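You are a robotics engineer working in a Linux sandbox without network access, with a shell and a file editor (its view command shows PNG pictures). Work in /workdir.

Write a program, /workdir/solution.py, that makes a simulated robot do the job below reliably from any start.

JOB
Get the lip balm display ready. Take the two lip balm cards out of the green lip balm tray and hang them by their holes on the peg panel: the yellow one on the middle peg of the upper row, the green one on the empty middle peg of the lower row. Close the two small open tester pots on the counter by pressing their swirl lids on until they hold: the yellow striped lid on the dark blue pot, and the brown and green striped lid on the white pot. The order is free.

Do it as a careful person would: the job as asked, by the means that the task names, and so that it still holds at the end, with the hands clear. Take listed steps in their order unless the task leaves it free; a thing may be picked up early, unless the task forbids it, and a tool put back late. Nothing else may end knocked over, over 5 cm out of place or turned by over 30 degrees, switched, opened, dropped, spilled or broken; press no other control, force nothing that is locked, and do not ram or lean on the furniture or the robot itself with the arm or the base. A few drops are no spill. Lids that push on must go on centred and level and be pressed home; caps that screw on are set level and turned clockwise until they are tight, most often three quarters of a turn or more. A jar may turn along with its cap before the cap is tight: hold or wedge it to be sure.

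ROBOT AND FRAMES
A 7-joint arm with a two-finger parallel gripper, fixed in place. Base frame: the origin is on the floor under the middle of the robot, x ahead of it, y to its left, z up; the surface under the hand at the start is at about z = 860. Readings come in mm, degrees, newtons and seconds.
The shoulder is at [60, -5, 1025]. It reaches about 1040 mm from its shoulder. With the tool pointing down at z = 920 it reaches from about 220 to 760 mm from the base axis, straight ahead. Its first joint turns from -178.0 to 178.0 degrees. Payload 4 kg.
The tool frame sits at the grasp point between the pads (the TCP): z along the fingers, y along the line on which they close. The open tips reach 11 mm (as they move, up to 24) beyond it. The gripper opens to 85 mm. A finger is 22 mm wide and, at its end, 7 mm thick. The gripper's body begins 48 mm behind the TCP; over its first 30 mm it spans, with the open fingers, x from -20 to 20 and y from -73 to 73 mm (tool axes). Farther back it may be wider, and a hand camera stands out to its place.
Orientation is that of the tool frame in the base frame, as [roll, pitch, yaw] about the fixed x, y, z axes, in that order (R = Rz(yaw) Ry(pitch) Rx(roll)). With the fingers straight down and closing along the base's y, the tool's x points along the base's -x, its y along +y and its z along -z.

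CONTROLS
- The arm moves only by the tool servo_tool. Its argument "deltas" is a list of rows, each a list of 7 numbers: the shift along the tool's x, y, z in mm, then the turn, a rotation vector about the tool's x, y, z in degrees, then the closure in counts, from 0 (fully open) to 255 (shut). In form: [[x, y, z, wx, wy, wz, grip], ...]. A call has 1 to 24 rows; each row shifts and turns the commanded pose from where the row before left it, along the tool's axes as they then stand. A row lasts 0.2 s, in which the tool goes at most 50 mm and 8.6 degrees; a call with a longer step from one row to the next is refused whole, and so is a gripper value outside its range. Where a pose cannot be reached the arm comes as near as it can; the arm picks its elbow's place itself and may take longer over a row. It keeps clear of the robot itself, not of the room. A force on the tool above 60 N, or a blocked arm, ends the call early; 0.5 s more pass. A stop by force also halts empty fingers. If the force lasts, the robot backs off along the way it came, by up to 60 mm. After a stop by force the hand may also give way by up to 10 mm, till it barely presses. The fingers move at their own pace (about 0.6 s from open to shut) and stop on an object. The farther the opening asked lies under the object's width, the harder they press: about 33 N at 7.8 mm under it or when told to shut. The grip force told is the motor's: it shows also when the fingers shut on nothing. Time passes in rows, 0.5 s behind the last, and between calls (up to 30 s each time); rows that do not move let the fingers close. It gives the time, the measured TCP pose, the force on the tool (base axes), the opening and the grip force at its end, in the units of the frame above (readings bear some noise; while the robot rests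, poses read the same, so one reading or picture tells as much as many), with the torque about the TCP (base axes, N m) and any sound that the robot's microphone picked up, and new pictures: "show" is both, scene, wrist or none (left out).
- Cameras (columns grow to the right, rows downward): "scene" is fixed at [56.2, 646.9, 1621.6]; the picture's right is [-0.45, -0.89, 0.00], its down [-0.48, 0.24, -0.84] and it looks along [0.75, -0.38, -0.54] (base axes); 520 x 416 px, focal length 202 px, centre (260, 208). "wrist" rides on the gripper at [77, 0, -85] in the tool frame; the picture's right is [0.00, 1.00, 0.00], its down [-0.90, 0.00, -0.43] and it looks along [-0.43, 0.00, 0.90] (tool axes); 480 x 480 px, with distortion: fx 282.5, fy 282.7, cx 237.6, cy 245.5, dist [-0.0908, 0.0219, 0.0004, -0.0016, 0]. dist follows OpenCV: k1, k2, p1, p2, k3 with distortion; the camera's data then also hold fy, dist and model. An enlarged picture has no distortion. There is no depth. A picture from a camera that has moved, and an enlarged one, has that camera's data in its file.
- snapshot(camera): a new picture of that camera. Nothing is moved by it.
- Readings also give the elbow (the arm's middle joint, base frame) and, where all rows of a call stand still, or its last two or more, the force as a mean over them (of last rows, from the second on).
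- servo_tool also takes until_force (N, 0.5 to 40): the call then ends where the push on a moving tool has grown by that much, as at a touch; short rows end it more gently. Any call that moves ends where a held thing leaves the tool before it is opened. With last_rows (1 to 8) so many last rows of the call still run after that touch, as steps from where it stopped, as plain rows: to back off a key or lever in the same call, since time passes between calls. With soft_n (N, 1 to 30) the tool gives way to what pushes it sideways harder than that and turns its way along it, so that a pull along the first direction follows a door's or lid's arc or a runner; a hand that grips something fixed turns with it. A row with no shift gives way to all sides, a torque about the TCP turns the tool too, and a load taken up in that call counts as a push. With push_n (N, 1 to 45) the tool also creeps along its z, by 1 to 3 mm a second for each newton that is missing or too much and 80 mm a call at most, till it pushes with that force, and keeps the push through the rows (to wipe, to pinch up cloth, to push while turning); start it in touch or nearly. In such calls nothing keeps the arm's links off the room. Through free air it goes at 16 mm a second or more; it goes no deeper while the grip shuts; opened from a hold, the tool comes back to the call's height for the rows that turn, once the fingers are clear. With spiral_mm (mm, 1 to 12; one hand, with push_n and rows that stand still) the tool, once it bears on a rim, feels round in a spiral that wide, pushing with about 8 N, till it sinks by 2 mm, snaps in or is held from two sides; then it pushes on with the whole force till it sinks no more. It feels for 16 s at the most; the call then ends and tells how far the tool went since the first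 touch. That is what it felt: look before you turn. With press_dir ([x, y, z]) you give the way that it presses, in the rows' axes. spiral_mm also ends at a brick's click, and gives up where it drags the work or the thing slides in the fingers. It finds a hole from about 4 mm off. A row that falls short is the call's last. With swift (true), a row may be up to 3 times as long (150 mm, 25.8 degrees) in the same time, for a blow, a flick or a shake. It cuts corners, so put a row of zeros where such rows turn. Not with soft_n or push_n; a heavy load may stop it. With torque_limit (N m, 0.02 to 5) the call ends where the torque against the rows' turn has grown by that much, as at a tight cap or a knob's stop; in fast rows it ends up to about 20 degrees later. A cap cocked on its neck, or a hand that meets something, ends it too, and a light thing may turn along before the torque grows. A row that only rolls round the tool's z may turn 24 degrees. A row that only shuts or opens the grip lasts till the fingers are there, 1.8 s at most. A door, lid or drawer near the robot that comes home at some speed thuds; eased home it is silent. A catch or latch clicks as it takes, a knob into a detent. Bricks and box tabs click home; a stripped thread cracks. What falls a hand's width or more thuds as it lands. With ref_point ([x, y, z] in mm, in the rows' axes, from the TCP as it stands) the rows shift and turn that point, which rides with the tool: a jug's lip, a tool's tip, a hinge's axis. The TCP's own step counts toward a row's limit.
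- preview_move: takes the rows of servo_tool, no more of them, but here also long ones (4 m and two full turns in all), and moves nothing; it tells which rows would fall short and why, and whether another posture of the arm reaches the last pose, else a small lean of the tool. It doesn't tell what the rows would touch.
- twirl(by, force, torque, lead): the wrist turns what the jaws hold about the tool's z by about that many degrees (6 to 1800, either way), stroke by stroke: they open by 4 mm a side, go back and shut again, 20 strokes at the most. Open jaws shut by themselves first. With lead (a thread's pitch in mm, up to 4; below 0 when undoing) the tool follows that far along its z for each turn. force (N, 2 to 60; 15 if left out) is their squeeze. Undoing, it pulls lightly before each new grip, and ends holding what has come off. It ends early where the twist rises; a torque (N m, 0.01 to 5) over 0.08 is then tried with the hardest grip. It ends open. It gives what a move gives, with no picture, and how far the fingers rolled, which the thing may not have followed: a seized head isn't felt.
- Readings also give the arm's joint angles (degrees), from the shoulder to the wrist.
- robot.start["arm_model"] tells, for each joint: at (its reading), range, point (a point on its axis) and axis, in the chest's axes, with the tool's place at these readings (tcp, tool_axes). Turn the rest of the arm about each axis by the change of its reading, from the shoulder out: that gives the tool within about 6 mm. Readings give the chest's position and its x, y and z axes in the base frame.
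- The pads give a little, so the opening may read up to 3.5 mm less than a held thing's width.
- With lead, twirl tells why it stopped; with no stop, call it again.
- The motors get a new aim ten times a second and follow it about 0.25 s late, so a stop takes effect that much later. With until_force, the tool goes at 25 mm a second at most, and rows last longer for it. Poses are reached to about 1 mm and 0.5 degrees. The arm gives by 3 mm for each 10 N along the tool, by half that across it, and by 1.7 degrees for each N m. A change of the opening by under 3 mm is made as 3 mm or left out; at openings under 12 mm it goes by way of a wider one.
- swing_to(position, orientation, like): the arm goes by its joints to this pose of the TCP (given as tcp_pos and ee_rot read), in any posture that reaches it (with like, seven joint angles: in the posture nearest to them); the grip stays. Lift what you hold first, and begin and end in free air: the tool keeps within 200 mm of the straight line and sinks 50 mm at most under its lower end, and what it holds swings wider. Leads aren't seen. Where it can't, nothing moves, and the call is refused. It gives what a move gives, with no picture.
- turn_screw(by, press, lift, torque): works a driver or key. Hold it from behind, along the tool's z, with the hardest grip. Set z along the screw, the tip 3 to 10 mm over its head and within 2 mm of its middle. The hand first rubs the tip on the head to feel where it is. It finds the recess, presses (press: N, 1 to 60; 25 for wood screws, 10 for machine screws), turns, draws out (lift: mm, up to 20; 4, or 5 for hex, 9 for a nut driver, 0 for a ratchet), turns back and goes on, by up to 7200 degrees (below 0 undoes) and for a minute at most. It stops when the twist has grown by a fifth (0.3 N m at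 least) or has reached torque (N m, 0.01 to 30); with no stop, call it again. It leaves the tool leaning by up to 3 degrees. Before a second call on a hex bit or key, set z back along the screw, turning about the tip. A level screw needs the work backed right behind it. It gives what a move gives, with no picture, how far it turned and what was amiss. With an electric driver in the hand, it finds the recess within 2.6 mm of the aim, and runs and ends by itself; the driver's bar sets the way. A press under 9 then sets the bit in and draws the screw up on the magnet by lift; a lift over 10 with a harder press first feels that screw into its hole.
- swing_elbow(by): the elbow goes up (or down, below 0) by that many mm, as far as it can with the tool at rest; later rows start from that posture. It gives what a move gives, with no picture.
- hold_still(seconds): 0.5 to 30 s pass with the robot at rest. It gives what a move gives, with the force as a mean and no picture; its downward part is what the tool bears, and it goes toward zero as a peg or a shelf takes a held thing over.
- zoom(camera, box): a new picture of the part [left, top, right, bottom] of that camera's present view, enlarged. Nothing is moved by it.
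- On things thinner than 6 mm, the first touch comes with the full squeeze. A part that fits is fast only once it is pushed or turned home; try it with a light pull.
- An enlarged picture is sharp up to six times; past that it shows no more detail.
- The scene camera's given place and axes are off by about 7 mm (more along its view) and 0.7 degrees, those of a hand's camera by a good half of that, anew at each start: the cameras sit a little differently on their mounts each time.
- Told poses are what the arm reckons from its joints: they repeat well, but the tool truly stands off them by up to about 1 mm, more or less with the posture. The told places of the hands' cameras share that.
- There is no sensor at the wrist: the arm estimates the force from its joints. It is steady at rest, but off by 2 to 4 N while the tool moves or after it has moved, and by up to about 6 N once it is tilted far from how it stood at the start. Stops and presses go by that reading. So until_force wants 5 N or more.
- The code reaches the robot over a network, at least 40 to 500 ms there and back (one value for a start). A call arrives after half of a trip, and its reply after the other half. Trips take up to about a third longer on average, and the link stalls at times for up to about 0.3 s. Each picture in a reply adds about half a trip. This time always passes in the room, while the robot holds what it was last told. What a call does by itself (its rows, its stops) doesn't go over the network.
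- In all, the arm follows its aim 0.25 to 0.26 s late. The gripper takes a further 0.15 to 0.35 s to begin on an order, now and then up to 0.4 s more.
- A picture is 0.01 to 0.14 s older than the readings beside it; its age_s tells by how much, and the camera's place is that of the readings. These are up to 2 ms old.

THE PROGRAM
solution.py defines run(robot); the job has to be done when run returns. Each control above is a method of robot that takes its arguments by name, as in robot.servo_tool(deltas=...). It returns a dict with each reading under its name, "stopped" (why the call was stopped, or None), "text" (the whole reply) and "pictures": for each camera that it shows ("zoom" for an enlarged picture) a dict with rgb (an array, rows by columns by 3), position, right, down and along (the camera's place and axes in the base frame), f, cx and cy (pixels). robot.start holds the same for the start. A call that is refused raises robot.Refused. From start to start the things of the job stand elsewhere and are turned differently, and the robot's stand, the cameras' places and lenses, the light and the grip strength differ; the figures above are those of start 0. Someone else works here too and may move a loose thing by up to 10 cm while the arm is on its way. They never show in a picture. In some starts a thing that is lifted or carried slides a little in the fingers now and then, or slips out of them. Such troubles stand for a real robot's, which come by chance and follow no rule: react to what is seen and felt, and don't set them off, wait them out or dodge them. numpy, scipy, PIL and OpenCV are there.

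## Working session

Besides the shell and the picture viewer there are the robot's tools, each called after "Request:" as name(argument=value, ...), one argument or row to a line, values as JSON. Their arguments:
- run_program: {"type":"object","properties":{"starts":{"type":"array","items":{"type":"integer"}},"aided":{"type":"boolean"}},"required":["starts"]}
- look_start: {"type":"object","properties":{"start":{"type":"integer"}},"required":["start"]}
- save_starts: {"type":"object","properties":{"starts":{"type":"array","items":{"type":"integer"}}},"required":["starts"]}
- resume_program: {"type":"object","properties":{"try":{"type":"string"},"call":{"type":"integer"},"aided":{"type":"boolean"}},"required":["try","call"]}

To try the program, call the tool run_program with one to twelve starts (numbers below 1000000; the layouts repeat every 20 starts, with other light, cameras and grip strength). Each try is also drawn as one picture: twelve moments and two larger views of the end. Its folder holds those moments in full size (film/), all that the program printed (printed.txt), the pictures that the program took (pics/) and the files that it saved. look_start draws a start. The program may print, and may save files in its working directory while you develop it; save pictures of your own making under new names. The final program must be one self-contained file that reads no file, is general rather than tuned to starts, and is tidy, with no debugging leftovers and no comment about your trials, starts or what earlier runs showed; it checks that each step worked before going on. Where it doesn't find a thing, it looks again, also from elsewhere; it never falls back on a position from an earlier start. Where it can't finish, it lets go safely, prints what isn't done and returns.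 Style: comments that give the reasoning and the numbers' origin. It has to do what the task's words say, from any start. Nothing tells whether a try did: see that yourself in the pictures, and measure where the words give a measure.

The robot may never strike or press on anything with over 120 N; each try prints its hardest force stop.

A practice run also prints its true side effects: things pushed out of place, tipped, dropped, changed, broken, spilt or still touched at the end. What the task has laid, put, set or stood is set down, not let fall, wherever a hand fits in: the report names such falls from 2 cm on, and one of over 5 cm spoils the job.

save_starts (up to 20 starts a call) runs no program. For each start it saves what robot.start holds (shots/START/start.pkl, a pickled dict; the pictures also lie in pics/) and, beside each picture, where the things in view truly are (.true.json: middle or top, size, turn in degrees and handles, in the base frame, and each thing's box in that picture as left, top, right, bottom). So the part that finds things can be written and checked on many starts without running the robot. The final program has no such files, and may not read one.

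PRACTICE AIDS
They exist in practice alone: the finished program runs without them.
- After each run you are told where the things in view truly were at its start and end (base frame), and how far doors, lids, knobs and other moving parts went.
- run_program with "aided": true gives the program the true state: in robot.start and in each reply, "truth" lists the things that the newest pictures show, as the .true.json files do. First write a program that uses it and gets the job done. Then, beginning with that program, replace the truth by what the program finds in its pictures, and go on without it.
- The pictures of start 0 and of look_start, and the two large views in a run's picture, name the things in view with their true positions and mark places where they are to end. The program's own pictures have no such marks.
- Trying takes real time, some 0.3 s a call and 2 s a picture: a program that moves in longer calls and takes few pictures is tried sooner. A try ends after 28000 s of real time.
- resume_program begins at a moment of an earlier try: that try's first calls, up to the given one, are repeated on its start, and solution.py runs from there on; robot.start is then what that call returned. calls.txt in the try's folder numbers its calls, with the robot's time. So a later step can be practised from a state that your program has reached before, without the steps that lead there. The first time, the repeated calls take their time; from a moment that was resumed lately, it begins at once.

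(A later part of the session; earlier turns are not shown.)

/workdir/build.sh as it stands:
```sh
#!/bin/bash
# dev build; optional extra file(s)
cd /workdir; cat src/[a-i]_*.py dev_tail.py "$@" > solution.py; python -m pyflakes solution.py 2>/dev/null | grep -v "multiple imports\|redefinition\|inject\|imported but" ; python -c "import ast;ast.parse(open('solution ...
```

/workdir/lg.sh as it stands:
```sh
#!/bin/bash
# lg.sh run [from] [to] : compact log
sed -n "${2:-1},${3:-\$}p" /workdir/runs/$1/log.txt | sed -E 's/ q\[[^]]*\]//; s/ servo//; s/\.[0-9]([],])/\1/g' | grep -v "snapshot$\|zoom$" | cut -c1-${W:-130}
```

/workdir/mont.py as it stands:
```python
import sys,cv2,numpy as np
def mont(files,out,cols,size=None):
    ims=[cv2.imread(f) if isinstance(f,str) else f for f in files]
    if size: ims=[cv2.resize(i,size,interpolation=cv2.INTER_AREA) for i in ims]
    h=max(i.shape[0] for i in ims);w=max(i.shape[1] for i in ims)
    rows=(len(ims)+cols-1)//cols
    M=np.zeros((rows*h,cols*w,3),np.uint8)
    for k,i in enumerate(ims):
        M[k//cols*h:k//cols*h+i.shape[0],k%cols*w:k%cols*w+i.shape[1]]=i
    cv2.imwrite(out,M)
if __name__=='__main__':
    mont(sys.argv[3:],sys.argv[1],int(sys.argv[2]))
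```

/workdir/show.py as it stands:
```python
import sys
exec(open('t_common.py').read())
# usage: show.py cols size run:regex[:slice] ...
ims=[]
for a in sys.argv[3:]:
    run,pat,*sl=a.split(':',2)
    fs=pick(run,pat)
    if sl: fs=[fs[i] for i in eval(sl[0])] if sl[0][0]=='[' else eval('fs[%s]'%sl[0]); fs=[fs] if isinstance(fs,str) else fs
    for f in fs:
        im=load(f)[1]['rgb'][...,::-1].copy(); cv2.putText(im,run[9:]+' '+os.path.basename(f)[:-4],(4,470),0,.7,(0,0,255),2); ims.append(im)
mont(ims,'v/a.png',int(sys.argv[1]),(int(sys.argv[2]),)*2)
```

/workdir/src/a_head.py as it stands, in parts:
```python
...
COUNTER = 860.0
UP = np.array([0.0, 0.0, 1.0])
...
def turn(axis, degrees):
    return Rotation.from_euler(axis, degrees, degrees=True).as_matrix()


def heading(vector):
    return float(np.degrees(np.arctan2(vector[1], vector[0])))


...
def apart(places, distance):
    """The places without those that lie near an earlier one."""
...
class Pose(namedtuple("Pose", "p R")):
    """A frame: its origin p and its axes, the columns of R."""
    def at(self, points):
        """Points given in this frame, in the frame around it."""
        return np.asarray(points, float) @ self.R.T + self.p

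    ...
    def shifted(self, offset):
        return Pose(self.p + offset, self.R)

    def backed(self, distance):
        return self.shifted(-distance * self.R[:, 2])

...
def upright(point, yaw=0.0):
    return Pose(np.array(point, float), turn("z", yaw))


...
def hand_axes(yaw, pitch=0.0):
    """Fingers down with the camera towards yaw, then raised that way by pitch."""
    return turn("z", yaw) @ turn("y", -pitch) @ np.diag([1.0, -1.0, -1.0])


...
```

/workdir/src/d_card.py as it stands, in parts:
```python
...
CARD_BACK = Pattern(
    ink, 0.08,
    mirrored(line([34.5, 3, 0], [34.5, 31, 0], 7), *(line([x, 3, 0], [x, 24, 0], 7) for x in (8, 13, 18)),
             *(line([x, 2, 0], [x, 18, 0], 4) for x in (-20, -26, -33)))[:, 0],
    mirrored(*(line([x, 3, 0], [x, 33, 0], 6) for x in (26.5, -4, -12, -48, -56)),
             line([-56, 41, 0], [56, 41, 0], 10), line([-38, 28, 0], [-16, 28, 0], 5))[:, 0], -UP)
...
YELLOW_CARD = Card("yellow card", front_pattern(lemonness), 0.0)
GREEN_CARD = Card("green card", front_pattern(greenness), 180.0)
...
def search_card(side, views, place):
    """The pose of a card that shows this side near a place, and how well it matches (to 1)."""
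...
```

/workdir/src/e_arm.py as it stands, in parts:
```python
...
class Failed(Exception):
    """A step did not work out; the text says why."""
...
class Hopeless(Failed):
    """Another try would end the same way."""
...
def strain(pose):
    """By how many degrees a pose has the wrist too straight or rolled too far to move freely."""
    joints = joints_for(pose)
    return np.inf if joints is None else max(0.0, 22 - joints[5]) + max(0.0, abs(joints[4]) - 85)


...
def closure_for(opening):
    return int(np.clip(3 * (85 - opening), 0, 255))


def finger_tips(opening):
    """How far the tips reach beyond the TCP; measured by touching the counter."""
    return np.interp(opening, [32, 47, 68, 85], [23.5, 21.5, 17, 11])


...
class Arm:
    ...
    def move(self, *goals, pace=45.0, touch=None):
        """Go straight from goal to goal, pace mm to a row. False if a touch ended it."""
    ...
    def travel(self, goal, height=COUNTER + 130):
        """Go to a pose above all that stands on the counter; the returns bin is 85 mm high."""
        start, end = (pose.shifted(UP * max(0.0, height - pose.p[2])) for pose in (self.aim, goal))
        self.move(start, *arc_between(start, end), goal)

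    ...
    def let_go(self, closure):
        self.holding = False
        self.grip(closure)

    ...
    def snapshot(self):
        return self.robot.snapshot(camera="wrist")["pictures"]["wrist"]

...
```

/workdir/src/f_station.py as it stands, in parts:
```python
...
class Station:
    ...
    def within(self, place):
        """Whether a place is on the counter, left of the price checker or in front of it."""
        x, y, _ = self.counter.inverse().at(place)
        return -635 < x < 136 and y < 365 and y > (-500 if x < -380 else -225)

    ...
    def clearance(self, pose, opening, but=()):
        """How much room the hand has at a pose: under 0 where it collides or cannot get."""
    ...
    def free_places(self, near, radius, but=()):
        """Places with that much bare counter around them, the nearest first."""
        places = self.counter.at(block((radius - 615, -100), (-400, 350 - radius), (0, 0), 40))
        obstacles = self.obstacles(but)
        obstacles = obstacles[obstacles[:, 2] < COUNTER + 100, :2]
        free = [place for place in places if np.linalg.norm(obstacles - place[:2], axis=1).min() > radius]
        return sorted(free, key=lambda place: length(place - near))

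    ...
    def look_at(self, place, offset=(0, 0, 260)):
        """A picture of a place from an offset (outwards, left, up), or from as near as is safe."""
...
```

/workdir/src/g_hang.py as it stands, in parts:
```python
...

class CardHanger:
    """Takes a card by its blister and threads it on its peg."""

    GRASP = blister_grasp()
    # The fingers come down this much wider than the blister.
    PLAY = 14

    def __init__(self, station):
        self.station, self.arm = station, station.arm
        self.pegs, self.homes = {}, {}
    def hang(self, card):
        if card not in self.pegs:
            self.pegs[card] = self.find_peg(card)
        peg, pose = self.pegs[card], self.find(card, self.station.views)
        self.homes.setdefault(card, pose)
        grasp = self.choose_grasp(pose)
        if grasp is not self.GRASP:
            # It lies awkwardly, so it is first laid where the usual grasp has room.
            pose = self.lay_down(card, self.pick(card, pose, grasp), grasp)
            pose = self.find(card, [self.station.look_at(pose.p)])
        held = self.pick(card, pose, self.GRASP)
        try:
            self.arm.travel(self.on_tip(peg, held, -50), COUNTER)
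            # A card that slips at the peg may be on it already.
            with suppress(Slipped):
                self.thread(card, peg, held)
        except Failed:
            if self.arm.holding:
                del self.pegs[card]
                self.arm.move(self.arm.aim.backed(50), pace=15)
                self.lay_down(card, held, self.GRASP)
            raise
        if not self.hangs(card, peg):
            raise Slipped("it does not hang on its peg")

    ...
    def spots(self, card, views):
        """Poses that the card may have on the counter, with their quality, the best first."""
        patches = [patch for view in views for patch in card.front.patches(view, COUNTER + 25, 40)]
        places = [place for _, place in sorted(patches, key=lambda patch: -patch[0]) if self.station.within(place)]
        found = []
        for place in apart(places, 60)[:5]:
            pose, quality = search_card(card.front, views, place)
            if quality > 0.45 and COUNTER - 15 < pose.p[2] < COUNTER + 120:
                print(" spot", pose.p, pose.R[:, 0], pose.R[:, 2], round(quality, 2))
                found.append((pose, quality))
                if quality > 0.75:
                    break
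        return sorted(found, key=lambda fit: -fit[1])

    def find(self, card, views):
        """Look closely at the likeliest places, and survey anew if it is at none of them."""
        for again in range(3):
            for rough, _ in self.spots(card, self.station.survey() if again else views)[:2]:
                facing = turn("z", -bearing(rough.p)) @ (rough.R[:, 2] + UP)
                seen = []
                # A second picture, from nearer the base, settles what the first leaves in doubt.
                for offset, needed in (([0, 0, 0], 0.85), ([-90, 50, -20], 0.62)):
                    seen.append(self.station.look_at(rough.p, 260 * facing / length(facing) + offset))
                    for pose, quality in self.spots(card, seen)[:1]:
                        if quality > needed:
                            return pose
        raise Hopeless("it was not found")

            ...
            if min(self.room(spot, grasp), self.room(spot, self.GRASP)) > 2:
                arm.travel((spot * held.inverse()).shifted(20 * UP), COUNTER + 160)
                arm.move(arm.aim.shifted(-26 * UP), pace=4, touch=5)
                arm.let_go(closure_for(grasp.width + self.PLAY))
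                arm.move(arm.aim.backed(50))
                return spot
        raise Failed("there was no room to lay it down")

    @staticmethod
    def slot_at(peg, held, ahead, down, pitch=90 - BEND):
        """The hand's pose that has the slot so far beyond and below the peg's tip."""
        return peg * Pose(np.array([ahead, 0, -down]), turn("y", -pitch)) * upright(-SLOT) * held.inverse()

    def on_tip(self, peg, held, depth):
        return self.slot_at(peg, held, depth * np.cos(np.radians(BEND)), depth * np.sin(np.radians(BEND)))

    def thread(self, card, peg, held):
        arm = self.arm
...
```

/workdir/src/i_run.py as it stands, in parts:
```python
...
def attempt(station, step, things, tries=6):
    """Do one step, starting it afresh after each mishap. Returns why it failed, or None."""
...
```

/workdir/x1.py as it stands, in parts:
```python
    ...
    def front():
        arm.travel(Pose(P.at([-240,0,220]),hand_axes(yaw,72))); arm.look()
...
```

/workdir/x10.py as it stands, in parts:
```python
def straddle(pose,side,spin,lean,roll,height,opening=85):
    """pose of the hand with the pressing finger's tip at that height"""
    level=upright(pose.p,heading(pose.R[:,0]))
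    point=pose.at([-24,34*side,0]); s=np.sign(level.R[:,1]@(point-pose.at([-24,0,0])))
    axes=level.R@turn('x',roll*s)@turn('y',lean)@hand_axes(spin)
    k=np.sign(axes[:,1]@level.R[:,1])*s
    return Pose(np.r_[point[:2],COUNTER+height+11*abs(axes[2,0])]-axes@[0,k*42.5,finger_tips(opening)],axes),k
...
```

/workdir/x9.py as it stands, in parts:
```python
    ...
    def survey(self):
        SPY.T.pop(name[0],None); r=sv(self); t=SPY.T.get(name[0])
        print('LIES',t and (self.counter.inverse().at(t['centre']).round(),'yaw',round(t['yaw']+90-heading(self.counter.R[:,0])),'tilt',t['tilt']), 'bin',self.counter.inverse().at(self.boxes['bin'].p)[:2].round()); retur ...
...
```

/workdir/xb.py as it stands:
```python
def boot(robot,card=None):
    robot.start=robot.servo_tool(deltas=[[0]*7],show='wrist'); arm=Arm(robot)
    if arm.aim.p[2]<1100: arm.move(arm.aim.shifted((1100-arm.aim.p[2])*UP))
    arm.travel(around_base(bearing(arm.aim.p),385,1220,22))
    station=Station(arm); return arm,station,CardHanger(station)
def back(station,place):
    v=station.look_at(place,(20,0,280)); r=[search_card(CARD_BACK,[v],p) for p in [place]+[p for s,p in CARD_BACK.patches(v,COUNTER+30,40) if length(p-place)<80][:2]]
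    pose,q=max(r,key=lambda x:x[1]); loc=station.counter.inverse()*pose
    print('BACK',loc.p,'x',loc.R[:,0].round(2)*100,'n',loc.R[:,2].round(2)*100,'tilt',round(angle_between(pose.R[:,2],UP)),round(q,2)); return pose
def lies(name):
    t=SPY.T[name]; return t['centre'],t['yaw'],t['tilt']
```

View /workdir/runs/040_start201/film.png

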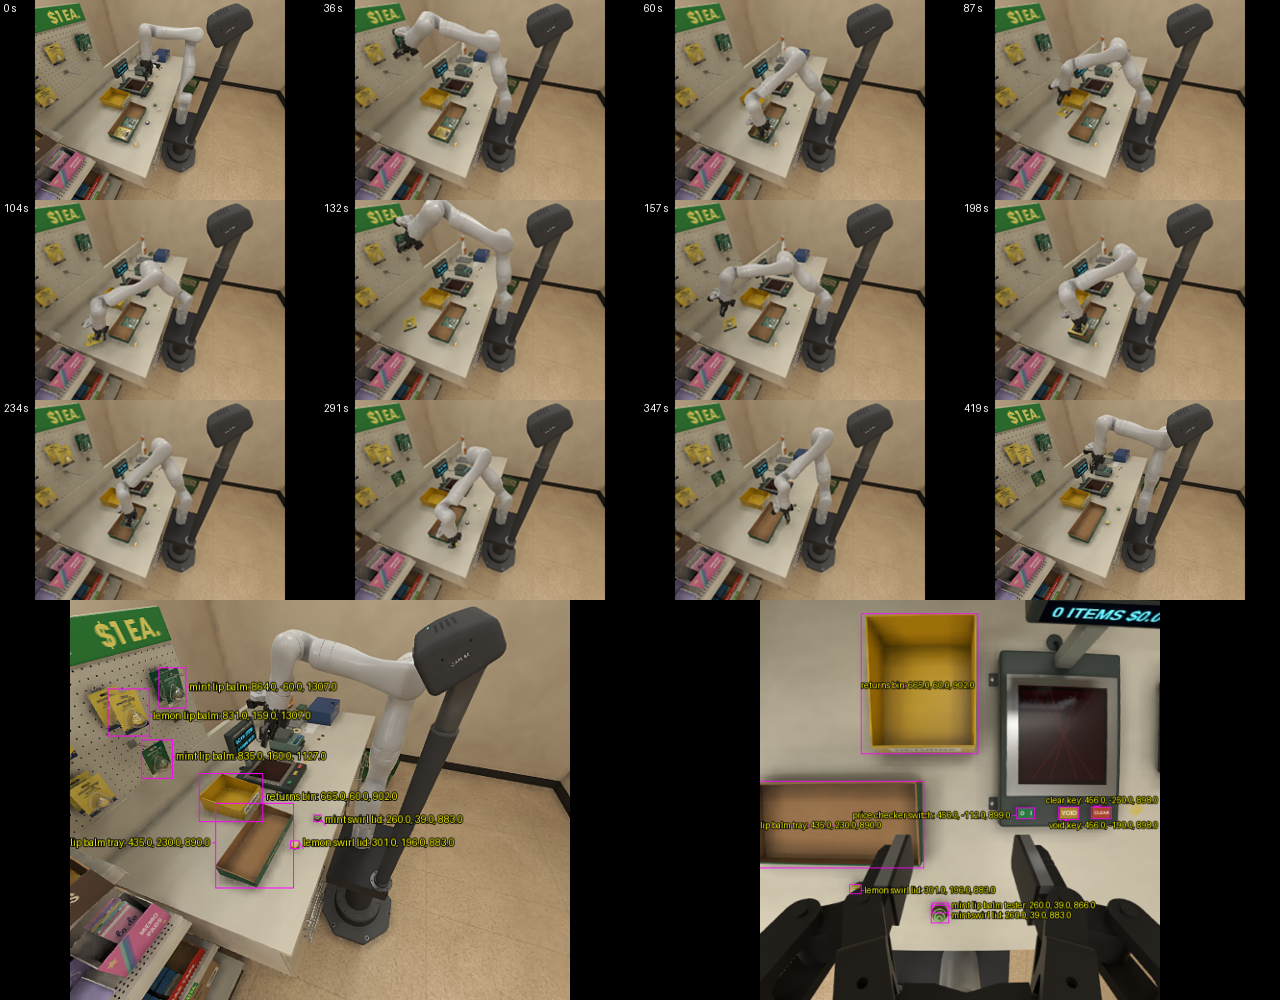

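```bash
cd /workdir && python - <<'EOF'
import re
s=open('src/g_hang.py').read()
s=s.replace('''class CardHanger:
''','''def straddle(spin, lean, roll, opening=85):
    """The hand's pose with one finger tip at the origin and the other one towards -y."""
    axes = turn("x", -roll) @ turn("y", lean) @ hand_axes(spin)
    tip = [0, np.sign(axes[1, 1]) * opening / 2, finger_tips(opening)]
    return Pose(11 * abs(axes[2, 0]) * UP - axes @ tip, axes)


class CardHanger:
''')
s=s.replace('''        self.homes.setdefault(card, pose)
''','''        if pose.R[2, 2] < 0:
            pose = self.find(card, [self.station.look_at(self.turn_over(pose))])
        self.homes.setdefault(card, pose)
''')
s=s.replace('''        patches = [patch for view in views for patch in card.front.patches(view, COUNTER + 25, 40)]
        places = [place for _, place in sorted(patches, key=lambda patch: -patch[0]) if self.station.within(place)]
        found = []
        for place in apart(places, 60)[:5]:
            pose, quality = search_card(card.front, views, place)
            if quality > 0.45 and COUNTER - 15 < pose.p[2] < COUNTER + 120:
                print(" spot", pose.p, pose.R[:, 0], pose.R[:, 2], round(quality, 2))
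                found.append((pose, quality))
                if quality > 0.75:
                    break
        return sorted(found, key=lambda fit: -fit[1])
''','''        found = []
        for side in (card.front, CARD_BACK):
            patches = sorted((patch for view in views for patch in side.patches(view, COUNTER + 25, 40)
                              if self.station.within(patch[1])), key=lambda patch: -patch[0])
            for place in apart([place for _, place in patches], 60)[:5]:
                pose, quality = search_card(side, views, place)
                if quality > 0.45 and COUNTER - 15 < pose.p[2] < COUNTER + 120:
                    print(" spot", pose.p, pose.R[:, 0], pose.R[:, 2], round(quality, 2))
                    found.append((pose, quality))
                    if quality > 0.78:
                        return found[-1:]
        return sorted(found, key=lambda fit: -fit[1])
''')
s=s.replace('''    @staticmethod
    def slot_at(''','''    def turn_over(self, pose):
        """Lay a card on its back that has fallen on its blister; returns where.

        One finger presses a long edge down, so that the other edge rises between the jaws.
        As they shut and creep up, the card stands up in them, to 25 degrees short of upright.
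        """
        arm, station, options = self.arm, self.station, []
        for side, spin, lean, roll in product((1, -1), (0, 180), range(-40, 41, 10), (0, 10, 20)):
            edge = pose.at([-24, 34 * side, 0])
            goal = upright([*edge[:2], COUNTER + 7], heading(-side * pose.R[:, 0])) * straddle(spin, lean, roll)
            room = min(station.clearance(goal.shifted(up * UP), 85) for up in (0, 50, 100))
            options.append((min(room, 10) - 0.1 * (abs(lean) + 2 * roll + edge[2]), room, goal, spin, lean))
        _, room, goal, spin, lean = max(options, key=lambda option: option[0])
        print(" straddle", room, spin, lean)
        if room < -4:
            raise Hopeless("it lies face down where the hand has no room")
        arm.let_go(0)
        arm.travel(goal.shifted(55 * UP))
        arm.move(goal, pace=4, touch=6)
        goal, rise = arm.aim, 0
        for opening in range(59, 20, -3):
            if arm.reply["gripper_force"] > 7:
                if rise == 30:
                    break
                rise += 10
            arm.closure = closure_for(opening)
            # The arm stops whenever the card shifts between the jaws, which is meant to happen.
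            with suppress(Failed):
                arm.move(goal.backed(finger_tips(opening) - finger_tips(85)).shifted(rise * UP), pace=6)
        arm.holding = True
        arm.move(arm.aim.shifted(110 * UP), pace=20)
        # Rolled by 60 degrees the card is well past upright, and the knuckles clear the counter.
        for place, yaw in product(station.free_places(pose.p, 85), range(0, 360, 30)):
            goal = upright(place + 32 * UP, yaw) * straddle(spin, lean, 60, 34)
            ends = [goal, goal.backed(70), goal.shifted(130 * UP)]
            if all(not strain(end) and station.clearance(end, 55) > -2 for end in ends):
                arm.travel(goal.shifted(20 * UP), COUNTER + 170)
                arm.move(goal, pace=4, touch=5)
                arm.let_go(closure_for(55))
                arm.move(arm.aim.backed(70), pace=10)
                return place
        raise Failed("there was no room to turn it over")

    @staticmethod
    def slot_at(''')
open('src/g_hang.py','w').write(s)
EOF
cat > x11.py <<'EOF'
NAME='mint lip balm'
def _run(robot):
    arm,station,h=boot(robot); card=GREEN_CARD if NAME[0]=='m' else YELLOW_CARD
    def hook(n,k):
        st=[f.name for f in traceback.extract_stack()]
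        if n=='servo_tool' and 'turn_over' in st and (arm.holding or arm.closure==90):
            print(' T',lies(NAME)); return dict(k,show='both')
    robot.hook=hook
    station.survey()
    print('RESULT',attempt(station,h.hang,(card,),tries=3))
EOF
./build.sh xb.py x11.py
```

```text
(no output)
```

Request:
resume_program(
  try="034_start24",
  call=68,
  aided=true,
)

```text
start 24: the program ran to its end; ended at 210 s after 35 calls; force stops 0; side effects: none; picture: runs/041_start24/film.png
truly, at the start (base frame, mm): lemon lip balm middle [563.0, 287.0, 880.0], turned -89.0 degrees; upper middle peg top [868.0, 110.0, 1360.0], turned -90.0 degrees; mint lip balm middle [563.0, 185.0, 880.0], turned -89.0 degrees; lower middle peg top [845.0, 110.0, 1180.0], turned -90.0 degrees; lemon lip balm tester middle [401.0, 203.0, 866.0], turned 87.0 degrees; mint lip balm tester middle [350.0, 135.0, 866.0], turned 81.0 degrees; price checker switch middle [456.0, -162.0, 899.0], turned to 12.0 degrees (shut -12.0, open 12.0); void key middle [456.0, -240.0, 898.0], slid to -0.0 (shut 0.0, open 3.0); clear key middle [456.0, -300.0, 898.0], slid to -0.0 (shut 0.0, open 3.0); mint swirl lid middle [310.0, -50.0, 873.0], turned -90.0 degrees; lip balm tray middle [563.0, 180.0, 890.0], turned -90.0 degrees; returns bin middle [793.0, 10.0, 902.0], turned -90.0 degrees; mint lip balm middle [864.0, -110.0, 1307.0], turned -90.0 degrees
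truly, at the end (base frame, mm): lemon lip balm middle [838.0, 110.0, 1307.0], turned -90.0 degrees; upper middle peg top [868.0, 110.0, 1360.0], turned -90.0 degrees; mint lip balm middle [782.0, 230.0, 876.0], turned 89.0 degrees; lower middle peg top [845.0, 110.0, 1180.0], turned -90.0 degrees; lemon lip balm tester middle [401.0, 203.0, 866.0], turned 87.0 degrees; mint lip balm tester middle [350.0, 135.0, 866.0], turned 81.0 degrees; lemon lip balm middle [864.0, 330.0, 1307.0], turned -90.0 degrees; lemon lip balm middle [911.0, 110.0, 1307.0], turned -90.0 degrees; lemon lip balm middle [864.0, 330.0, 1127.0], turned -90.0 degrees; lemon lip balm middle [910.0, 330.0, 1307.0], turned -90.0 degrees; lip balm tray middle [563.0, 180.0, 890.0], turned -90.0 degrees; mint lip balm middle [864.0, -110.0, 1307.0], turned -90.0 degrees; lemon lip balm middle [910.0, 330.0, 1127.0], turned -90.0 degrees; sealed pencil tin middle [627.0, 571.0, 1185.0], turned -96.0 degrees; mint lip balm middle [910.0, -110.0, 1307.0], turned -90.0 degrees
truly, parts that move: price checker switch turns from -12 (shut) to 12 (open) degrees: 12 at the start, 12 to 12 on the way, 12 at the end; void key slides from 0 (shut) to 3 (open) mm: -0 at the start, -0 to -0 on the way, -0 at the end; clear key slides from 0 (shut) to 3 (open) mm: -0 at the start, -0 to -0 on the way, -0 at the end
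green card: there was no room to look for it
green card: there was no room to look for it
green card: there was no room to look for it
RESULT there was no room to look for it
 calls 35 t 210.0
```

```bash
cd /workdir && ./lg.sh 041_start24 | tail -50
```

```text
  1 boot t129.8 p[665, 116, 1093] r[165, -25, 19] F[-1, 1, 1] w85.1 g0.1   
  1 boot_tool
  2 boot t131.1 p[665, 116, 1100] r[165, -25, 19] F[-0, 2, 0] w85.1 g0.1   
  3 boot t134.0 p[437, 73, 1220] r[179, -22, 11] F[-1, 2, 0] w85.1 g0.1   
  4 __init__ t135.1 p[438, 73, 1220] r[179, -22, 11] F[-2, 1, 0] w85.1 g0.1   
  5 __init__ swing t139.6 p[375, -221, 1219] r[-179, -21, -35] F[-1, 0, -0] w85.1 g0.1   
  7 __init__ swing t143.2 p[439, 66, 1219] r[180, -22, 10] F[-2, 1, 0] w85.1 g0.1   
  9 __init__ swing t146.8 p[280, 315, 1219] r[-180, -22, 54] F[0, 1, 1] w85.1 g0.1   
  11 find_panel swing t151.1 p[560, 0, 1600] r[-179, -76, -0] F[-2, 0, -1] w85.1 g0.1   
  13 find_panel t153.9 p[553, 121, 1587] r[179, -72, -0] F[-2, 1, 2] w85.1 g0.1   
 walls [560.8 185.3 860. ] -0.2769795722538365 0.503448275862069
 walls [779.9  19.5 860. ] -0.5107492501927833 0.43529411764705883
  15 survey t164.9 p[553, 121, 1587] r[179, -72, -0] F[-1, 0, 2] w85.1 g0.0   
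  16 look_at t169.0 p[666, 113, 1093] r[165, -25, 19] F[-1, 0, -0] w85.1 g0.0   
  18 look_at t172.0 p[655, 340, 1093] r[165, -25, 38] F[-2, 1, 1] w85.1 g0.1   
  20 look_at t175.8 p[267, 313, 1093] r[165, -24, 66] F[-2, 3, -0] w85.1 g0.0   
  22 look_at t179.5 p[297, 11, 1093] r[166, -23, 14] F[-0, 2, -1] w85.1 g0.1   
 walls [560.7 181.1 860. ] 0.21965739896284533 0.459915611814346
 walls [790.1  16.5 860. ] 0.4923412732514384 0.4027777777777778
  24 find_peg t183.9 p[730, 89, 1147] r[179, -54, -0] F[-1, 1, 1] w85.1 g0.0   
  26 find_peg t185.6 p[730, 123, 1147] r[179, -54, -0] F[-4, 3, -0] w85.1 g0.0   
  28 find_peg t188.0 p[731, 158, 1147] r[180, -55, -0] F[-2, 2, -1] w85.1 g0.1   
 peg [ 800.8  111.1 1186] 0.6410256410256411
 spot [477.5  67.5 904] [ 0.5 -0.1 -0] [ 0.8 -0.   0] 0.51
 spot [780.8 234.9 891] [ 1. -0. -0.] [-0.  -0.2 -1. ] 0.82
green card: there was no room to look for it
  30 withdraw t195.3 p[731, 158, 1147] r[180, -55, -0] F[-2, 1, -1] w85.1 g0.1   
  31 withdraw t196.8 p[681, 160, 1182] r[180, -55, -0] F[-1, 2, -0] w85.1 g0.2   
 spot [477.5  67.5 904] [ 0.5 -0.1 -0] [ 0.8 -0.   0] 0.51
 spot [780.8 234.9 891] [ 1. -0. -0.] [-0.  -0.2 -1. ] 0.82
green card: there was no room to look for it
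  32 withdraw t202.0 p[681, 160, 1182] r[180, -55, -0] F[-1, 2, 0] w85.1 g0.0   
  33 withdraw t203.5 p[632, 160, 1216] r[180, -55, -0] F[-3, 1, -0] w85.1 g0.1   
 spot [477.5  67.5 904] [ 0.5 -0.1 -0] [ 0.8 -0.   0] 0.51
 spot [780.8 234.9 891] [ 1. -0. -0.] [-0.  -0.2 -1. ] 0.82
green card: there was no room to look for it
  34 withdraw t208.5 p[632, 160, 1216] r[179, -55, -0] F[-3, 1, 1] w85.1 g0.0   
  35 withdraw t210.0 p[582, 161, 1250] r[179, -55, -0] F[-3, 0, -1] w85.1 g0.1   
RESULT there was no room to look for it
```

```bash
cd /workdir && python - <<'EOF'
s=open('src/g_hang.py').read()
s=s.replace('''@ (rough.R[:, 2] + UP)''','''@ (np.sign(rough.R[2, 2] + 0.1) * rough.R[:, 2] + UP)''')
open('src/g_hang.py','w').write(s)
EOF
./build.sh xb.py x11.py
```

```text
(no output)
```

Request:
resume_program(
  try="034_start24",
  call=68,
  aided=true,
)

```text
start 24: the program ran to its end; ended at 332 s after 102 calls; force stops 0; side effects: none; picture: runs/042_start24/film.png
truly, at the start (base frame, mm): lemon lip balm middle [563.0, 287.0, 880.0], turned -89.0 degrees; upper middle peg top [868.0, 110.0, 1360.0], turned -90.0 degrees; mint lip balm middle [563.0, 185.0, 880.0], turned -89.0 degrees; lower middle peg top [845.0, 110.0, 1180.0], turned -90.0 degrees; lemon lip balm tester middle [401.0, 203.0, 866.0], turned 87.0 degrees; mint lip balm tester middle [350.0, 135.0, 866.0], turned 81.0 degrees; price checker switch middle [456.0, -162.0, 899.0], turned to 12.0 degrees (shut -12.0, open 12.0); void key middle [456.0, -240.0, 898.0], slid to -0.0 (shut 0.0, open 3.0); clear key middle [456.0, -300.0, 898.0], slid to -0.0 (shut 0.0, open 3.0); mint swirl lid middle [310.0, -50.0, 873.0], turned -90.0 degrees; lip balm tray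 middle [563.0, 180.0, 890.0], turned -90.0 degrees; returns bin middle [793.0, 10.0, 902.0], turned -90.0 degrees; mint lip balm middle [864.0, -110.0, 1307.0], turned -90.0 degrees
truly, at the end (base frame, mm): lemon lip balm middle [838.0, 110.0, 1307.0], turned -90.0 degrees; upper middle peg top [868.0, 110.0, 1360.0], turned -90.0 degrees; mint lip balm middle [839.0, 110.0, 1127.0], turned -91.0 degrees; lower middle peg top [845.0, 110.0, 1180.0], turned -90.0 degrees; lemon lip balm tester middle [401.0, 203.0, 866.0], turned 87.0 degrees; mint lip balm tester middle [350.0, 135.0, 866.0], turned 81.0 degrees; lemon lip balm middle [911.0, 110.0, 1307.0], turned -90.0 degrees; lemon lip balm middle [864.0, 330.0, 1127.0], turned -90.0 degrees; lemon lip balm middle [910.0, 330.0, 1127.0], turned -90.0 degrees; returns bin middle [793.0, 10.0, 902.0], turned -90.0 degrees; lemon lip balm middle [864.0, 330.0, 1307.0], turned -90.0 degrees; mint lip balm middle [864.0, -110.0, 1307.0], turned -90.0 degrees; lemon lip balm middle [910.0, 330.0, 1307.0], turned -90.0 degrees; mint lip balm middle [910.0, -110.0, 1307.0], turned -90.0 degrees; lip balm tray middle [563.0, 180.0, 890.0], turned -90.0 degrees
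truly, parts that move: price checker switch turns from -12 (shut) to 12 (open) degrees: 12 at the start, 12 to 12 on the way, 12 at the end; void key slides from 0 (shut) to 3 (open) mm: -0 at the start, -0 to -0 on the way, -0 at the end; clear key slides from 0 (shut) to 3 (open) mm: -0 at the start, -0 to -0 on the way, -0 at the end
green card: it slipped out of the fingers
RESULT None
 calls 102 t 331.6
```

```bash
cd /workdir && ./lg.sh 042_start24 | sed -n '22,90p'
```

```text
  27 find_peg t187.0 p[730, 122, 1146] r[-180, -55, -0] F[-1, 0, -0] w85.1 g0.2   
  29 find_peg t188.9 p[731, 158, 1147] r[-180, -55, -0] F[-3, -0, -1] w85.1 g0.1   
 peg [ 800.   110.8 1186] 0.6987179487179488
 spot [485.6 294.3 873] [ 0.8 -0.  -0] [ 0.7 -0.   0] 0.47
 spot [780.9 234.9 891] [ 1. -0. -0.] [-0.  -0.2 -1. ] 0.85
  31 look_at t196.6 p[758, 240, 1010] r[173, -24, 22] F[-1, 2, -1] w85.1 g0.2   
 spot [781.  234.7 892] [ 1. -0. -0.] [-0.  -0.2 -1. ] 0.98
 straddle 23.26264828611849 0 -10
  33 turn_over t199.2 p[758, 240, 1010] r[173, -24, 22] F[-1, 2, -1] w85.1 g0.1   
  34 turn_over t201.8 p[754, 226, 934] r[179, -10, -1] F[-1, 2, -0] w85.1 g0.1   
  35 turn_over t205.5 p[755, 225, 881] r[-180, -10, -1] F[-2, 2, 4] w85.1 g0.0   
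  36 turn_over t207.3 p[753, 228, 890] r[-179, -10, -1] F[-1, 4, 5] w59.9 g2.0   
  37 turn_over t208.9 p[753, 226, 892] r[-179, -10, -1] F[-2, 2, 6] w56.2 g2.6   
  38 turn_over t210.4 p[753, 227, 893] r[-179, -10, -1] F[-3, 1, 4] w54.8 g4.2   
  39 turn_over t211.7 p[753, 227, 895] r[-179, -10, -1] F[-4, 3, 6] w51.4 g5.8   
  40 turn_over t213.0 p[753, 228, 896] r[-179, -10, -1] F[-2, 4, 5] w49.6 g7.0   
  41 turn_over t214.3 p[753, 228, 897] r[-179, -10, -1] F[-4, 3, 7] w48.5 g13.9   
  42 turn_over t215.6 p[754, 224, 905] r[-179, -10, -1] F[-0, 2, 3] w42.2 g5.7   
  43 turn_over t217.1 p[755, 223, 907] r[-179, -10, -1] F[1, 0, 3] w40.0 g8.1   
  44 turn_over t218.4 p[752, 225, 910] r[-179, -10, -1] F[-2, 0, 0] w35.1 g0.0 stopped in row 2: the held thing left the tool; the
  45 turn_over t219.9 p[752, 226, 914] r[-179, -10, -1] F[-2, 0, 4] w31.8 g2.4   
  46 turn_over t221.4 p[752, 227, 914] r[-179, -10, -1] F[-2, 2, 3] w30.7 g5.2   
  47 turn_over t222.9 p[752, 228, 916] r[-179, -9, -1] F[-2, 4, 6] w28.5 g7.2   
  48 turn_over t224.4 p[751, 226, 921] r[179, -9, -1] F[-1, 1, -0] w22.9 g0.8 stopped in row 2: the held thing left the tool; the 
 T ([808, 224, 892], 93, 119)
  49 turn_over t226.9 p[749, 225, 1013] r[179, -10, -1] F[-2, 1, 0] w22.9 g0.2   SHORT
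  49 turn_over_tool
green card: it slipped out of the fingers
  50 withdraw t228.9 p[749, 225, 1013] r[179, -10, -1] F[-2, 1, 0] w51.4 g0.0   
  51 withdraw t230.2 p[746, 224, 1023] r[179, -10, -1] F[-1, 0, -1] w51.4 g0.1   SHORT
  52 survey t231.9 p[746, 224, 1023] r[-180, -10, -1] F[-1, 0, -1] w85.1 g0.1   
  53 look_at t235.1 p[676, 9, 1093] r[-165, -25, -8] F[-2, 1, -0] w85.1 g0.0   
  55 look_at t238.9 p[700, 244, 1093] r[-165, -25, 12] F[-1, 1, 2] w85.1 g0.0   
  57 look_at t242.9 p[341, 245, 1093] r[-165, -25, 31] F[-1, 1, 0] w85.1 g0.1   
  59 unwind swing t244.7 p[342, 245, 1093] r[-165, -25, 31] F[-1, 1, 0] w85.1 g0.0   
  60 look_at t248.7 p[284, -83, 1093] r[-166, -23, -31] F[-2, 0, -1] w85.1 g0.1   
 walls [559.6 182.1 860. ] 0.9887038660311429 0.47547169811320755
 walls [792.9  15.6 860. ] -1.5303055687067442 0.3945578231292517
 spot [474.2  29.4 933] [ 0.5  0.3 -0] [0.7 0.5 0] 0.49
 spot [801.7 223.5 893] [ 1.   0.1 -0. ] [-0.  -0.2 -1. ] 0.88
  62 look_at t259.3 p[777, 229, 1009] r[173, -24, 21] F[0, 0, 0] w85.1 g0.1   
 spot [802.8 222.5 891] [ 1.   0.1 -0. ] [-0.  -0.2 -1. ] 0.99
 straddle 14.24923282247505 0 -20
  64 turn_over t261.9 p[777, 229, 1009] r[173, -24, 21] F[0, 0, 0] w85.1 g0.2   
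  65 turn_over t264.0 p[775, 211, 935] r[-180, -20, 3] F[-0, 2, 1] w85.1 g0.1   
  66 turn_over t267.7 p[776, 212, 883] r[-179, -20, 3] F[-2, 1, 4] w85.1 g0.1   
  67 turn_over t269.5 p[773, 214, 891] r[-179, -20, 3] F[-0, 1, 3] w59.6 g1.7   
  68 turn_over t271.8 p[773, 211, 893] r[-179, -20, 3] F[-1, -0, 0] w55.9 g0.3 stopped in row 1: the held thing left the tool; the
  69 turn_over t273.4 p[773, 212, 894] r[-179, -20, 3] F[-1, 1, 4] w54.4 g4.3   
  70 turn_over t274.7 p[773, 212, 894] r[-179, -20, 3] F[-3, 1, 5] w54.0 g11.6   
  71 turn_over t276.7 p[773, 211, 903] r[-179, -20, 3] F[-1, 2, 0] w47.4 g1.5 stopped in row 2: the held thing left the tool; the 
  72 turn_over t278.3 p[772, 211, 903] r[-179, -20, 3] F[-0, 1, 3] w47.4 g8.2   
  73 turn_over t279.6 p[771, 211, 912] r[-179, -20, 3] F[-0, 0, 2] w40.7 g1.3 stopped in row 2: the held thing left the tool; the 
  74 turn_over t281.2 p[772, 210, 914] r[-179, -20, 3] F[-3, 0, 5] w38.9 g6.0   
  75 turn_over t282.7 p[772, 209, 916] r[-179, -20, 3] F[0, -1, 8] w37.4 g9.9   
  76 turn_over t284.5 p[771, 211, 923] r[-179, -19, 3] F[-1, 2, -0] w36.3 g13.4   
 T ([807, 218, 900], 101, 113)
  77 turn_over t286.8 p[771, 211, 1032] r[-179, -19, 3] F[-2, 1, 0] w36.3 g14.1   
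  77 turn_over_tool
 T ([807, 218, 900], 101, 113)
  78 turn_over t291.2 p[379, 397, 938] r[118, -9, 47] F[-2, 1, 0] w36.3 g14.1   
  78 turn_over_tool
 T ([420, 401, 923], -65, 54)
  79 turn_over t293.5 p[379, 397, 918] r[118, -9, 47] F[-2, 0, 0] w34.8 g8.1   
  79 turn_over_tool
 T ([421, 402, 905], -53, 47)
  80 turn_over t295.5 p[379, 397, 919] r[118, -9, 47] F[-2, 0, -0] w54.8 g0.1   
  80 turn_over_tool
 T ([416, 409, 900], -51, 35)
```

```bash
cd /workdir && ./lg.sh 042_start24 | sed -n '91,110p'; cat t_common.py | head -40; python show.py 3 400 "042_start24:turn_over"
```

```text
  81 turn_over t298.2 p[329, 435, 952] r[118, -9, 47] F[-1, 0, -0] w54.8 g0.0   
  81 turn_over_tool
  82 look_at t301.9 p[374, 371, 1009] r[-179, -27, 49] F[-3, 3, 1] w54.8 g0.1   
 spot [402.  417.1 859] [ 0.7  0.7 -0. ] [0. 0. 1.] 0.99
  84 look_at t304.5 p[385, 396, 1009] r[-179, -27, 50] F[-0, 2, -1] w54.8 g0.0   
 spot [401.6 416.9 859. ] [ 0.7  0.7 -0. ] [0. 0. 1.] 0.99
 room 25.96950161616371
  86 pick t307.1 p[384, 396, 1009] r[-179, -27, 50] F[-0, 2, -1] w60.7 g0.0   
  87 pick t309.4 p[386, 399, 937] r[-179, 0, 46] F[-1, 2, -0] w60.7 g0.1   
 card [402.4 416.5 859] [ 0.7  0.7 -0. ] [ 0. -0.  1.] [1]
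  89 pick t312.9 p[386, 399, 886] r[-179, 0, 45] F[-1, -0, -0] w60.7 g0.1   
 card [402.8 416.5 860. ] [ 0.7  0.7 -0. ] [ 0. -0.  1.] [1]
  91 pick t314.6 p[386, 399, 883] r[-179, 0, 45] F[-1, 0, 0] w60.7 g0.0   
  92 pick t316.5 p[386, 399, 883] r[-179, 0, 45] F[-1, 0, 0] w46.6 g12.2   
  93 pick t318.1 p[386, 399, 944] r[-179, 0, 45] F[-0, 1, 0] w45.9 g8.3   
  94 hang t321.9 p[698, 111, 1169] r[-179, -54, -1] F[-3, 1, -0] w45.9 g8.4   
  95 thread t323.2 p[727, 111, 1148] r[-180, -54, -1] F[-1, 2, 0] w45.9 g8.4   
 card [ 763.8  111.7 1152] [0.6 0.  0] [-0.8  0.   0] [0.85, 0.85, 0.95, 0.93, 0.86, 0.95, 0.93]
 slot [ 0.   1.2 11] [23.9 -1.2 27]
  97 thread t325.4 p[742, 111, 1139] r[-178, -53, -2] F[-2, 2, 0] w45.9 g8.5   
import glob,pickle,os,re
for f in sorted(glob.glob('src/[a-i]_*.py')): exec(compile(open(f).read(),f,'exec'))
np.set_printoptions(precision=2,suppress=True,linewidth=200)
from mont import mont
def pick(run,pat):
    return [f for f in sorted(glob.glob(f'runs/{run}/*.pkl'),key=lambda f:int(re.match(r'\d*',os.path.basename(f))[0] or 0)) if re.search(pat,os.path.basename(f))]
def load(f):
    r=pickle.load(open(f,'rb')); return r,list(r['pictures'].values())[-1]
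RUNS=[os.path.basename(r) for r in sorted(glob.glob('runs/020_*'))]+['015_start%d'%i for i in (1,2,8,18)]
def mount_of(run):
    ms=[]
    for f in pick(run,'cardgrip|lidgrip|cardpre|lidpre|cardhover|lidhover|fingers' if run<'021' else '.'):
        r,c=load(f); ms.append(tool_pose(r['arm']).inverse()*Pose(np.array(c['position']),np.column_stack([c['right'],c['down'],c['along']])))
    return Pose(np.median([m.p for m in ms],0),Rotation.from_matrix([m.R for m in ms]).mean().as_matrix())
def truth(r,name,low=True):
    return [t for t in r['truth'] if t['name']==name and (t.get('centre',t.get('top'))[2]<1000 or not low)]
def draw(v,*pts,gain=200,size=None):
    im=np.clip(v.rgb*gain,0,255).astype(np.uint8)[:,:,::-1].copy(); k=1
    if size: k=size/im.shape[0]; im=cv2.resize(im,None,fx=k,fy=k,interpolation=cv2.INTER_CUBIC if k>1 else cv2.INTER_AREA)
    for P,col in zip(pts,((0,0,255),(255,0,0),(0,255,255),(255,0,255))):
        P=np.array(P); P=P[:,0] if P.ndim==3 else P
        for u,w in (v.pixels(P)+.5)*k-.5: cv2.circle(im,(int(round(u*4)),int(round(w*4))),5,col,-1,cv2.LINE_AA,2)
    return im
_c={}
def cal(run):
    if run not in _c:
        m=mount_of(run); pics=[load(f)[1] for f in pick(run,'survey|_run')[:3]]
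        w=find_white(pics) if 'find_white' in globals() else 200.
        _c[run]=(m,find_mount_error(pics,m),w)
    return _c[run]
def V(run,f):
    r,c=load(f); return r,View(c,*cal(run),r['arm']['grip_width'])
_mount_old=mount_of
def mount_of(run):
    if run<'029': return _mount_old(run)
    r,c=load(pick(run,'__init__')[0]); return tool_pose(r['arm']).inverse()*Pose(np.array(c['position']),np.column_stack([c['right'],c['down'],c['along']]))
def cal(run):
    if run not in _c:
        m=mount_of(run); pics=[load(f)[1] for f in pick(run,'survey|_run|__init__')[:3]]
        _c[run]=(m,find_mount_error(pics,m),find_white(pics))
```

View /workdir/v/a.png

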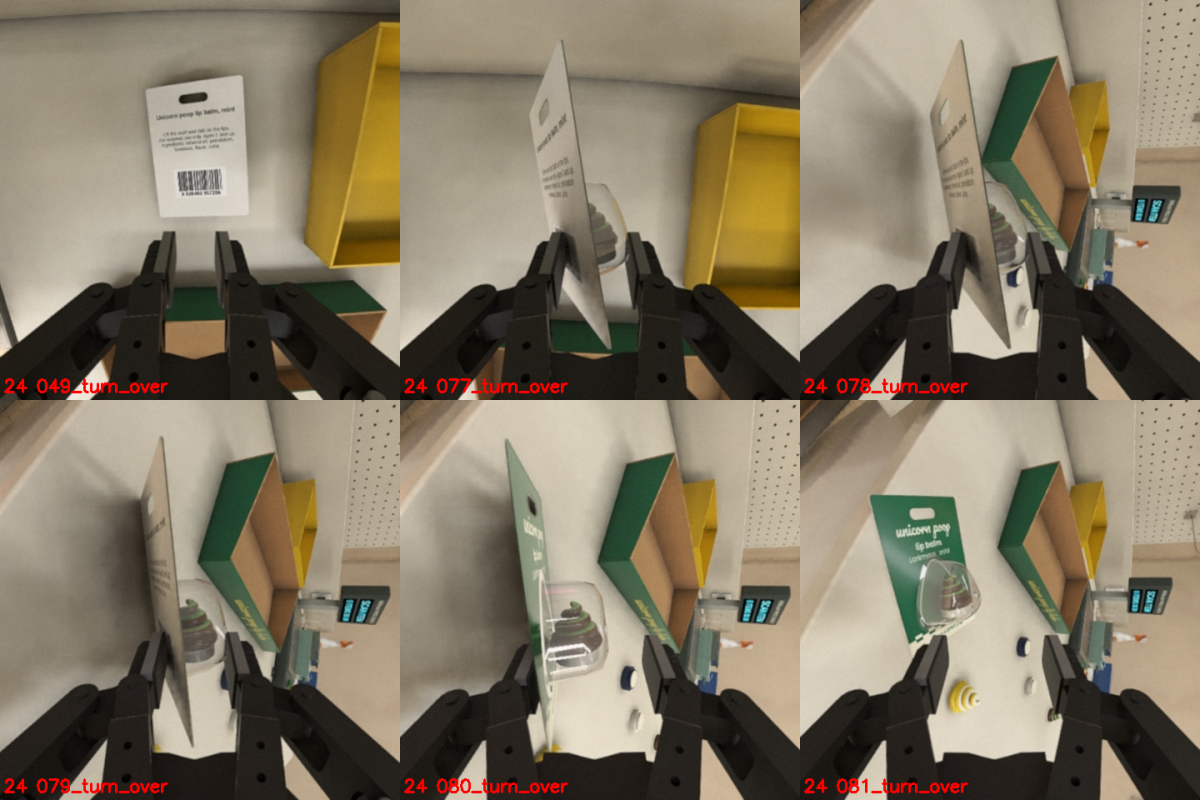

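```bash
cd /workdir && python - <<'EOF'
s=open('src/g_hang.py').read()
a=s.index('    def turn_over('); b=s.index('    @staticmethod\n    def slot_at')
s=s[:a]+'''    X = -24
    def stand_up(self, pose):
        """Take up a card that has fallen on its blister; returns how the hand is turned to it.

        One finger presses a long edge down, so that the other edge rises between the jaws.
        As they shut and creep up, the card stands up in them, to 25 degrees short of upright.
        """
        arm, options = self.arm, []
        for side, spin, lean, roll in product((1, -1), (0, 180), range(-40, 41, 10), (0, 10, 20)):
            edge = pose.at([self.X, 34 * side, 0])
            goal = upright([*edge[:2], COUNTER + 7], heading(-side * pose.R[:, 0])) * straddle(spin, lean, roll)
            room = min(self.station.clearance(goal.shifted(up * UP), 85) for up in (0, 50, 100))
            options.append((min(room, 10) - 0.1 * (abs(lean) + 2 * roll + edge[2]), room, goal, (spin, lean, roll)))
        _, room, goal, angles = max(options, key=lambda option: option[0])
        print(" straddle", room, angles)
        if room < -4:
            raise Hopeless("it lies face down where the hand has no room")
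        arm.let_go(0)
        arm.travel(goal.shifted(55 * UP))
        arm.move(goal, pace=4, touch=6)
        goal, rise = arm.aim, 0
        for opening in range(59, 20, -3):
            if arm.reply["gripper_force"] > 7:
                if rise == 30:
                    break
                rise += 10
            arm.closure = closure_for(opening)
            # The arm stops whenever the card shifts between the jaws, which is meant to happen.
            with suppress(Failed):
                arm.move(goal.backed(finger_tips(opening) - finger_tips(85)).shifted(rise * UP), pace=6)
        arm.holding = True
        arm.move(arm.aim.shifted(110 * UP), pace=20)
        return angles[:2]

    def turn_over(self, pose):
        """Lay a card that has fallen on its blister on its back; returns where."""
        arm, station = self.arm, self.station
        # Rolled by 60 degrees the card is well past upright, and the knuckles clear the counter.
        rolled = straddle(*self.stand_up(pose), 60, 34)
        for place, yaw in product(station.free_places(pose.p, 85), range(0, 360, 30)):
            goal = upright(place + 32 * UP, yaw) * rolled
            ends = [goal, goal.backed(70), goal.shifted(130 * UP)]
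            if all(not strain(end) and station.clearance(end, 55) > -2 for end in ends):
                arm.travel(goal.shifted(20 * UP), COUNTER + 170)
                arm.move(goal, pace=4, touch=5)
                arm.let_go(closure_for(55))
                arm.move(arm.aim.backed(70), pace=10)
                return place
        raise Failed("there was no room to turn it over")

'''+s[b:]
open('src/g_hang.py','w').write(s)
EOF
cat > x12.py <<'EOF'
NAME='mint lip balm'; XS=[-24,-18,-12]*5
def _run(robot):
    arm,station,h=boot(robot); card=GREEN_CARD if NAME[0]=='m' else YELLOW_CARD
    rng=np.random.default_rng(1); station.survey()
    for X in XS:
        h.X=X
        pose=h.find(card,station.views); t0=lies(NAME)
        if pose.R[2,2]>0: print('face up'); break
        try:
            ang=h.stand_up(pose); r=robot.snapshot(camera='wrist'); ok=True
        except Hopeless as e: print(e); break
        except Failed as e: ok=False; ang=None
        SPY.T.pop(NAME,None); robot.snapshot(camera='scene')
        print('TRIAL',X,ok,ang,t0,arm.reply['grip_width'],arm.reply['gripper_force'])
        place=pose.p
        if ok:
            fp=station.free_places(pose.p,90)
            for _ in range(200):
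                place=fp[rng.integers(len(fp))]; g=upright(place+45*UP,rng.uniform(0,360))*straddle(*ang,-15,34)
                if not strain(g) and station.clearance(g,85)>5: break
            with suppress(Failed):
                arm.travel(g.shifted(10*UP),COUNTER+170); arm.move(g,pace=4,touch=5)
        arm.let_go(0); arm.move(arm.aim.shifted(80*UP))
        station.views=[station.look_at(place)]
EOF
./build.sh xb.py x12.py
```

```text
(no output)
```

Request:
resume_program(
  try="034_start24",
  call=68,
  aided=true,
)

```text
start 24: the program ran to its end; ended at 481 s after 179 calls; force stops 0; side effects: none; picture: runs/043_start24/film.png
truly, at the start (base frame, mm): lemon lip balm middle [563.0, 287.0, 880.0], turned -89.0 degrees; upper middle peg top [868.0, 110.0, 1360.0], turned -90.0 degrees; mint lip balm middle [563.0, 185.0, 880.0], turned -89.0 degrees; lower middle peg top [845.0, 110.0, 1180.0], turned -90.0 degrees; lemon lip balm tester middle [401.0, 203.0, 866.0], turned 87.0 degrees; mint lip balm tester middle [350.0, 135.0, 866.0], turned 81.0 degrees; price checker switch middle [456.0, -162.0, 899.0], turned to 12.0 degrees (shut -12.0, open 12.0); void key middle [456.0, -240.0, 898.0], slid to -0.0 (shut 0.0, open 3.0); clear key middle [456.0, -300.0, 898.0], slid to -0.0 (shut 0.0, open 3.0); mint swirl lid middle [310.0, -50.0, 873.0], turned -90.0 degrees; lip balm tray middle [563.0, 180.0, 890.0], turned -90.0 degrees; returns bin middle [793.0, 10.0, 902.0], turned -90.0 degrees; mint lip balm middle [864.0, -110.0, 1307.0], turned -90.0 degrees
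truly, at the end (base frame, mm): lemon lip balm middle [838.0, 110.0, 1307.0], turned -90.0 degrees; upper middle peg top [868.0, 110.0, 1360.0], turned -90.0 degrees; mint lip balm middle [773.0, -11.0, 890.0], turned 39.0 degrees; lower middle peg top [845.0, 110.0, 1180.0], turned -90.0 degrees; lemon lip balm tester middle [401.0, 203.0, 866.0], turned 87.0 degrees; mint lip balm tester middle [350.0, 135.0, 866.0], turned 81.0 degrees; returns bin middle [793.0, 10.0, 902.0], turned -90.0 degrees; mint lip balm middle [864.0, -110.0, 1307.0], turned -90.0 degrees; lip balm tray middle [563.0, 180.0, 890.0], turned -90.0 degrees; mint lip balm middle [910.0, -110.0, 1307.0], turned -90.0 degrees; lemon lip balm middle [911.0, 110.0, 1307.0], turned -90.0 degrees; lemon lip balm middle [864.0, 330.0, 1127.0], turned -90.0 degrees; lemon lip balm middle [910.0, 330.0, 1127.0], turned -90.0 degrees; void key middle [456.0, -240.0, 898.0], slid to -0.0 (shut 0.0, open 3.0); lemon lip balm middle [864.0, 330.0, 1307.0], turned -90.0 degrees; lemon lip balm middle [910.0, 330.0, 1307.0], turned -90.0 degrees
truly, parts that move: price checker switch turns from -12 (shut) to 12 (open) degrees: 12 at the start, 12 to 12 on the way, 12 at the end; void key slides from 0 (shut) to 3 (open) mm: -0 at the start, -0 to -0 on the way, -0 at the end; clear key slides from 0 (shut) to 3 (open) mm: -0 at the start, -0 to -0 on the way, -0 at the end
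.0, 876.0], 80.0, 167) 13.3 0.0
TRIAL -12 True (180, -30) ([860.0, 182.0, 876.0], 70.0, 167) 32.9 22.0
Traceback (most recent call last):
<run_path>.Failed: the arm did not get through (out of reach)
 calls 179 t 480.6
```

```bash
cd /workdir && grep -v "^  " runs/043_start24/log.txt | grep -v "^ spot\|^ walls"
```

```text
 straddle 26.64717722731291 (0, -20, 0)
TRIAL -24 False None ([782.0, 230.0, 876.0], 89.0, 167) 22.9 0.1
 straddle 16.522101928704615 (0, 20, 0)
TRIAL -18 False None ([798.0, 219.0, 876.0], 91.0, 175) 22.9 0.0
 straddle 24.55255888325769 (0, -30, 0)
TRIAL -12 True (0, -30) ([825.0, 242.0, 876.0], 85.0, 167) 28.1 2.4
 straddle 24.157107039053017 (0, -30, 0)
TRIAL -24 False None ([836.0, 198.0, 876.0], 73.0, 167) 23.3 0.1
 straddle 14.294186511115186 (180, -30, 0)
TRIAL -18 False None ([858.0, 190.0, 876.0], 80.0, 167) 13.3 0.0
 straddle 10.093829005376392 (180, -30, 0)
TRIAL -12 True (180, -30) ([860.0, 182.0, 876.0], 70.0, 167) 32.9 22.0
Traceback (most recent call last):
<run_path>.Failed: the arm did not get through (out of reach)
```

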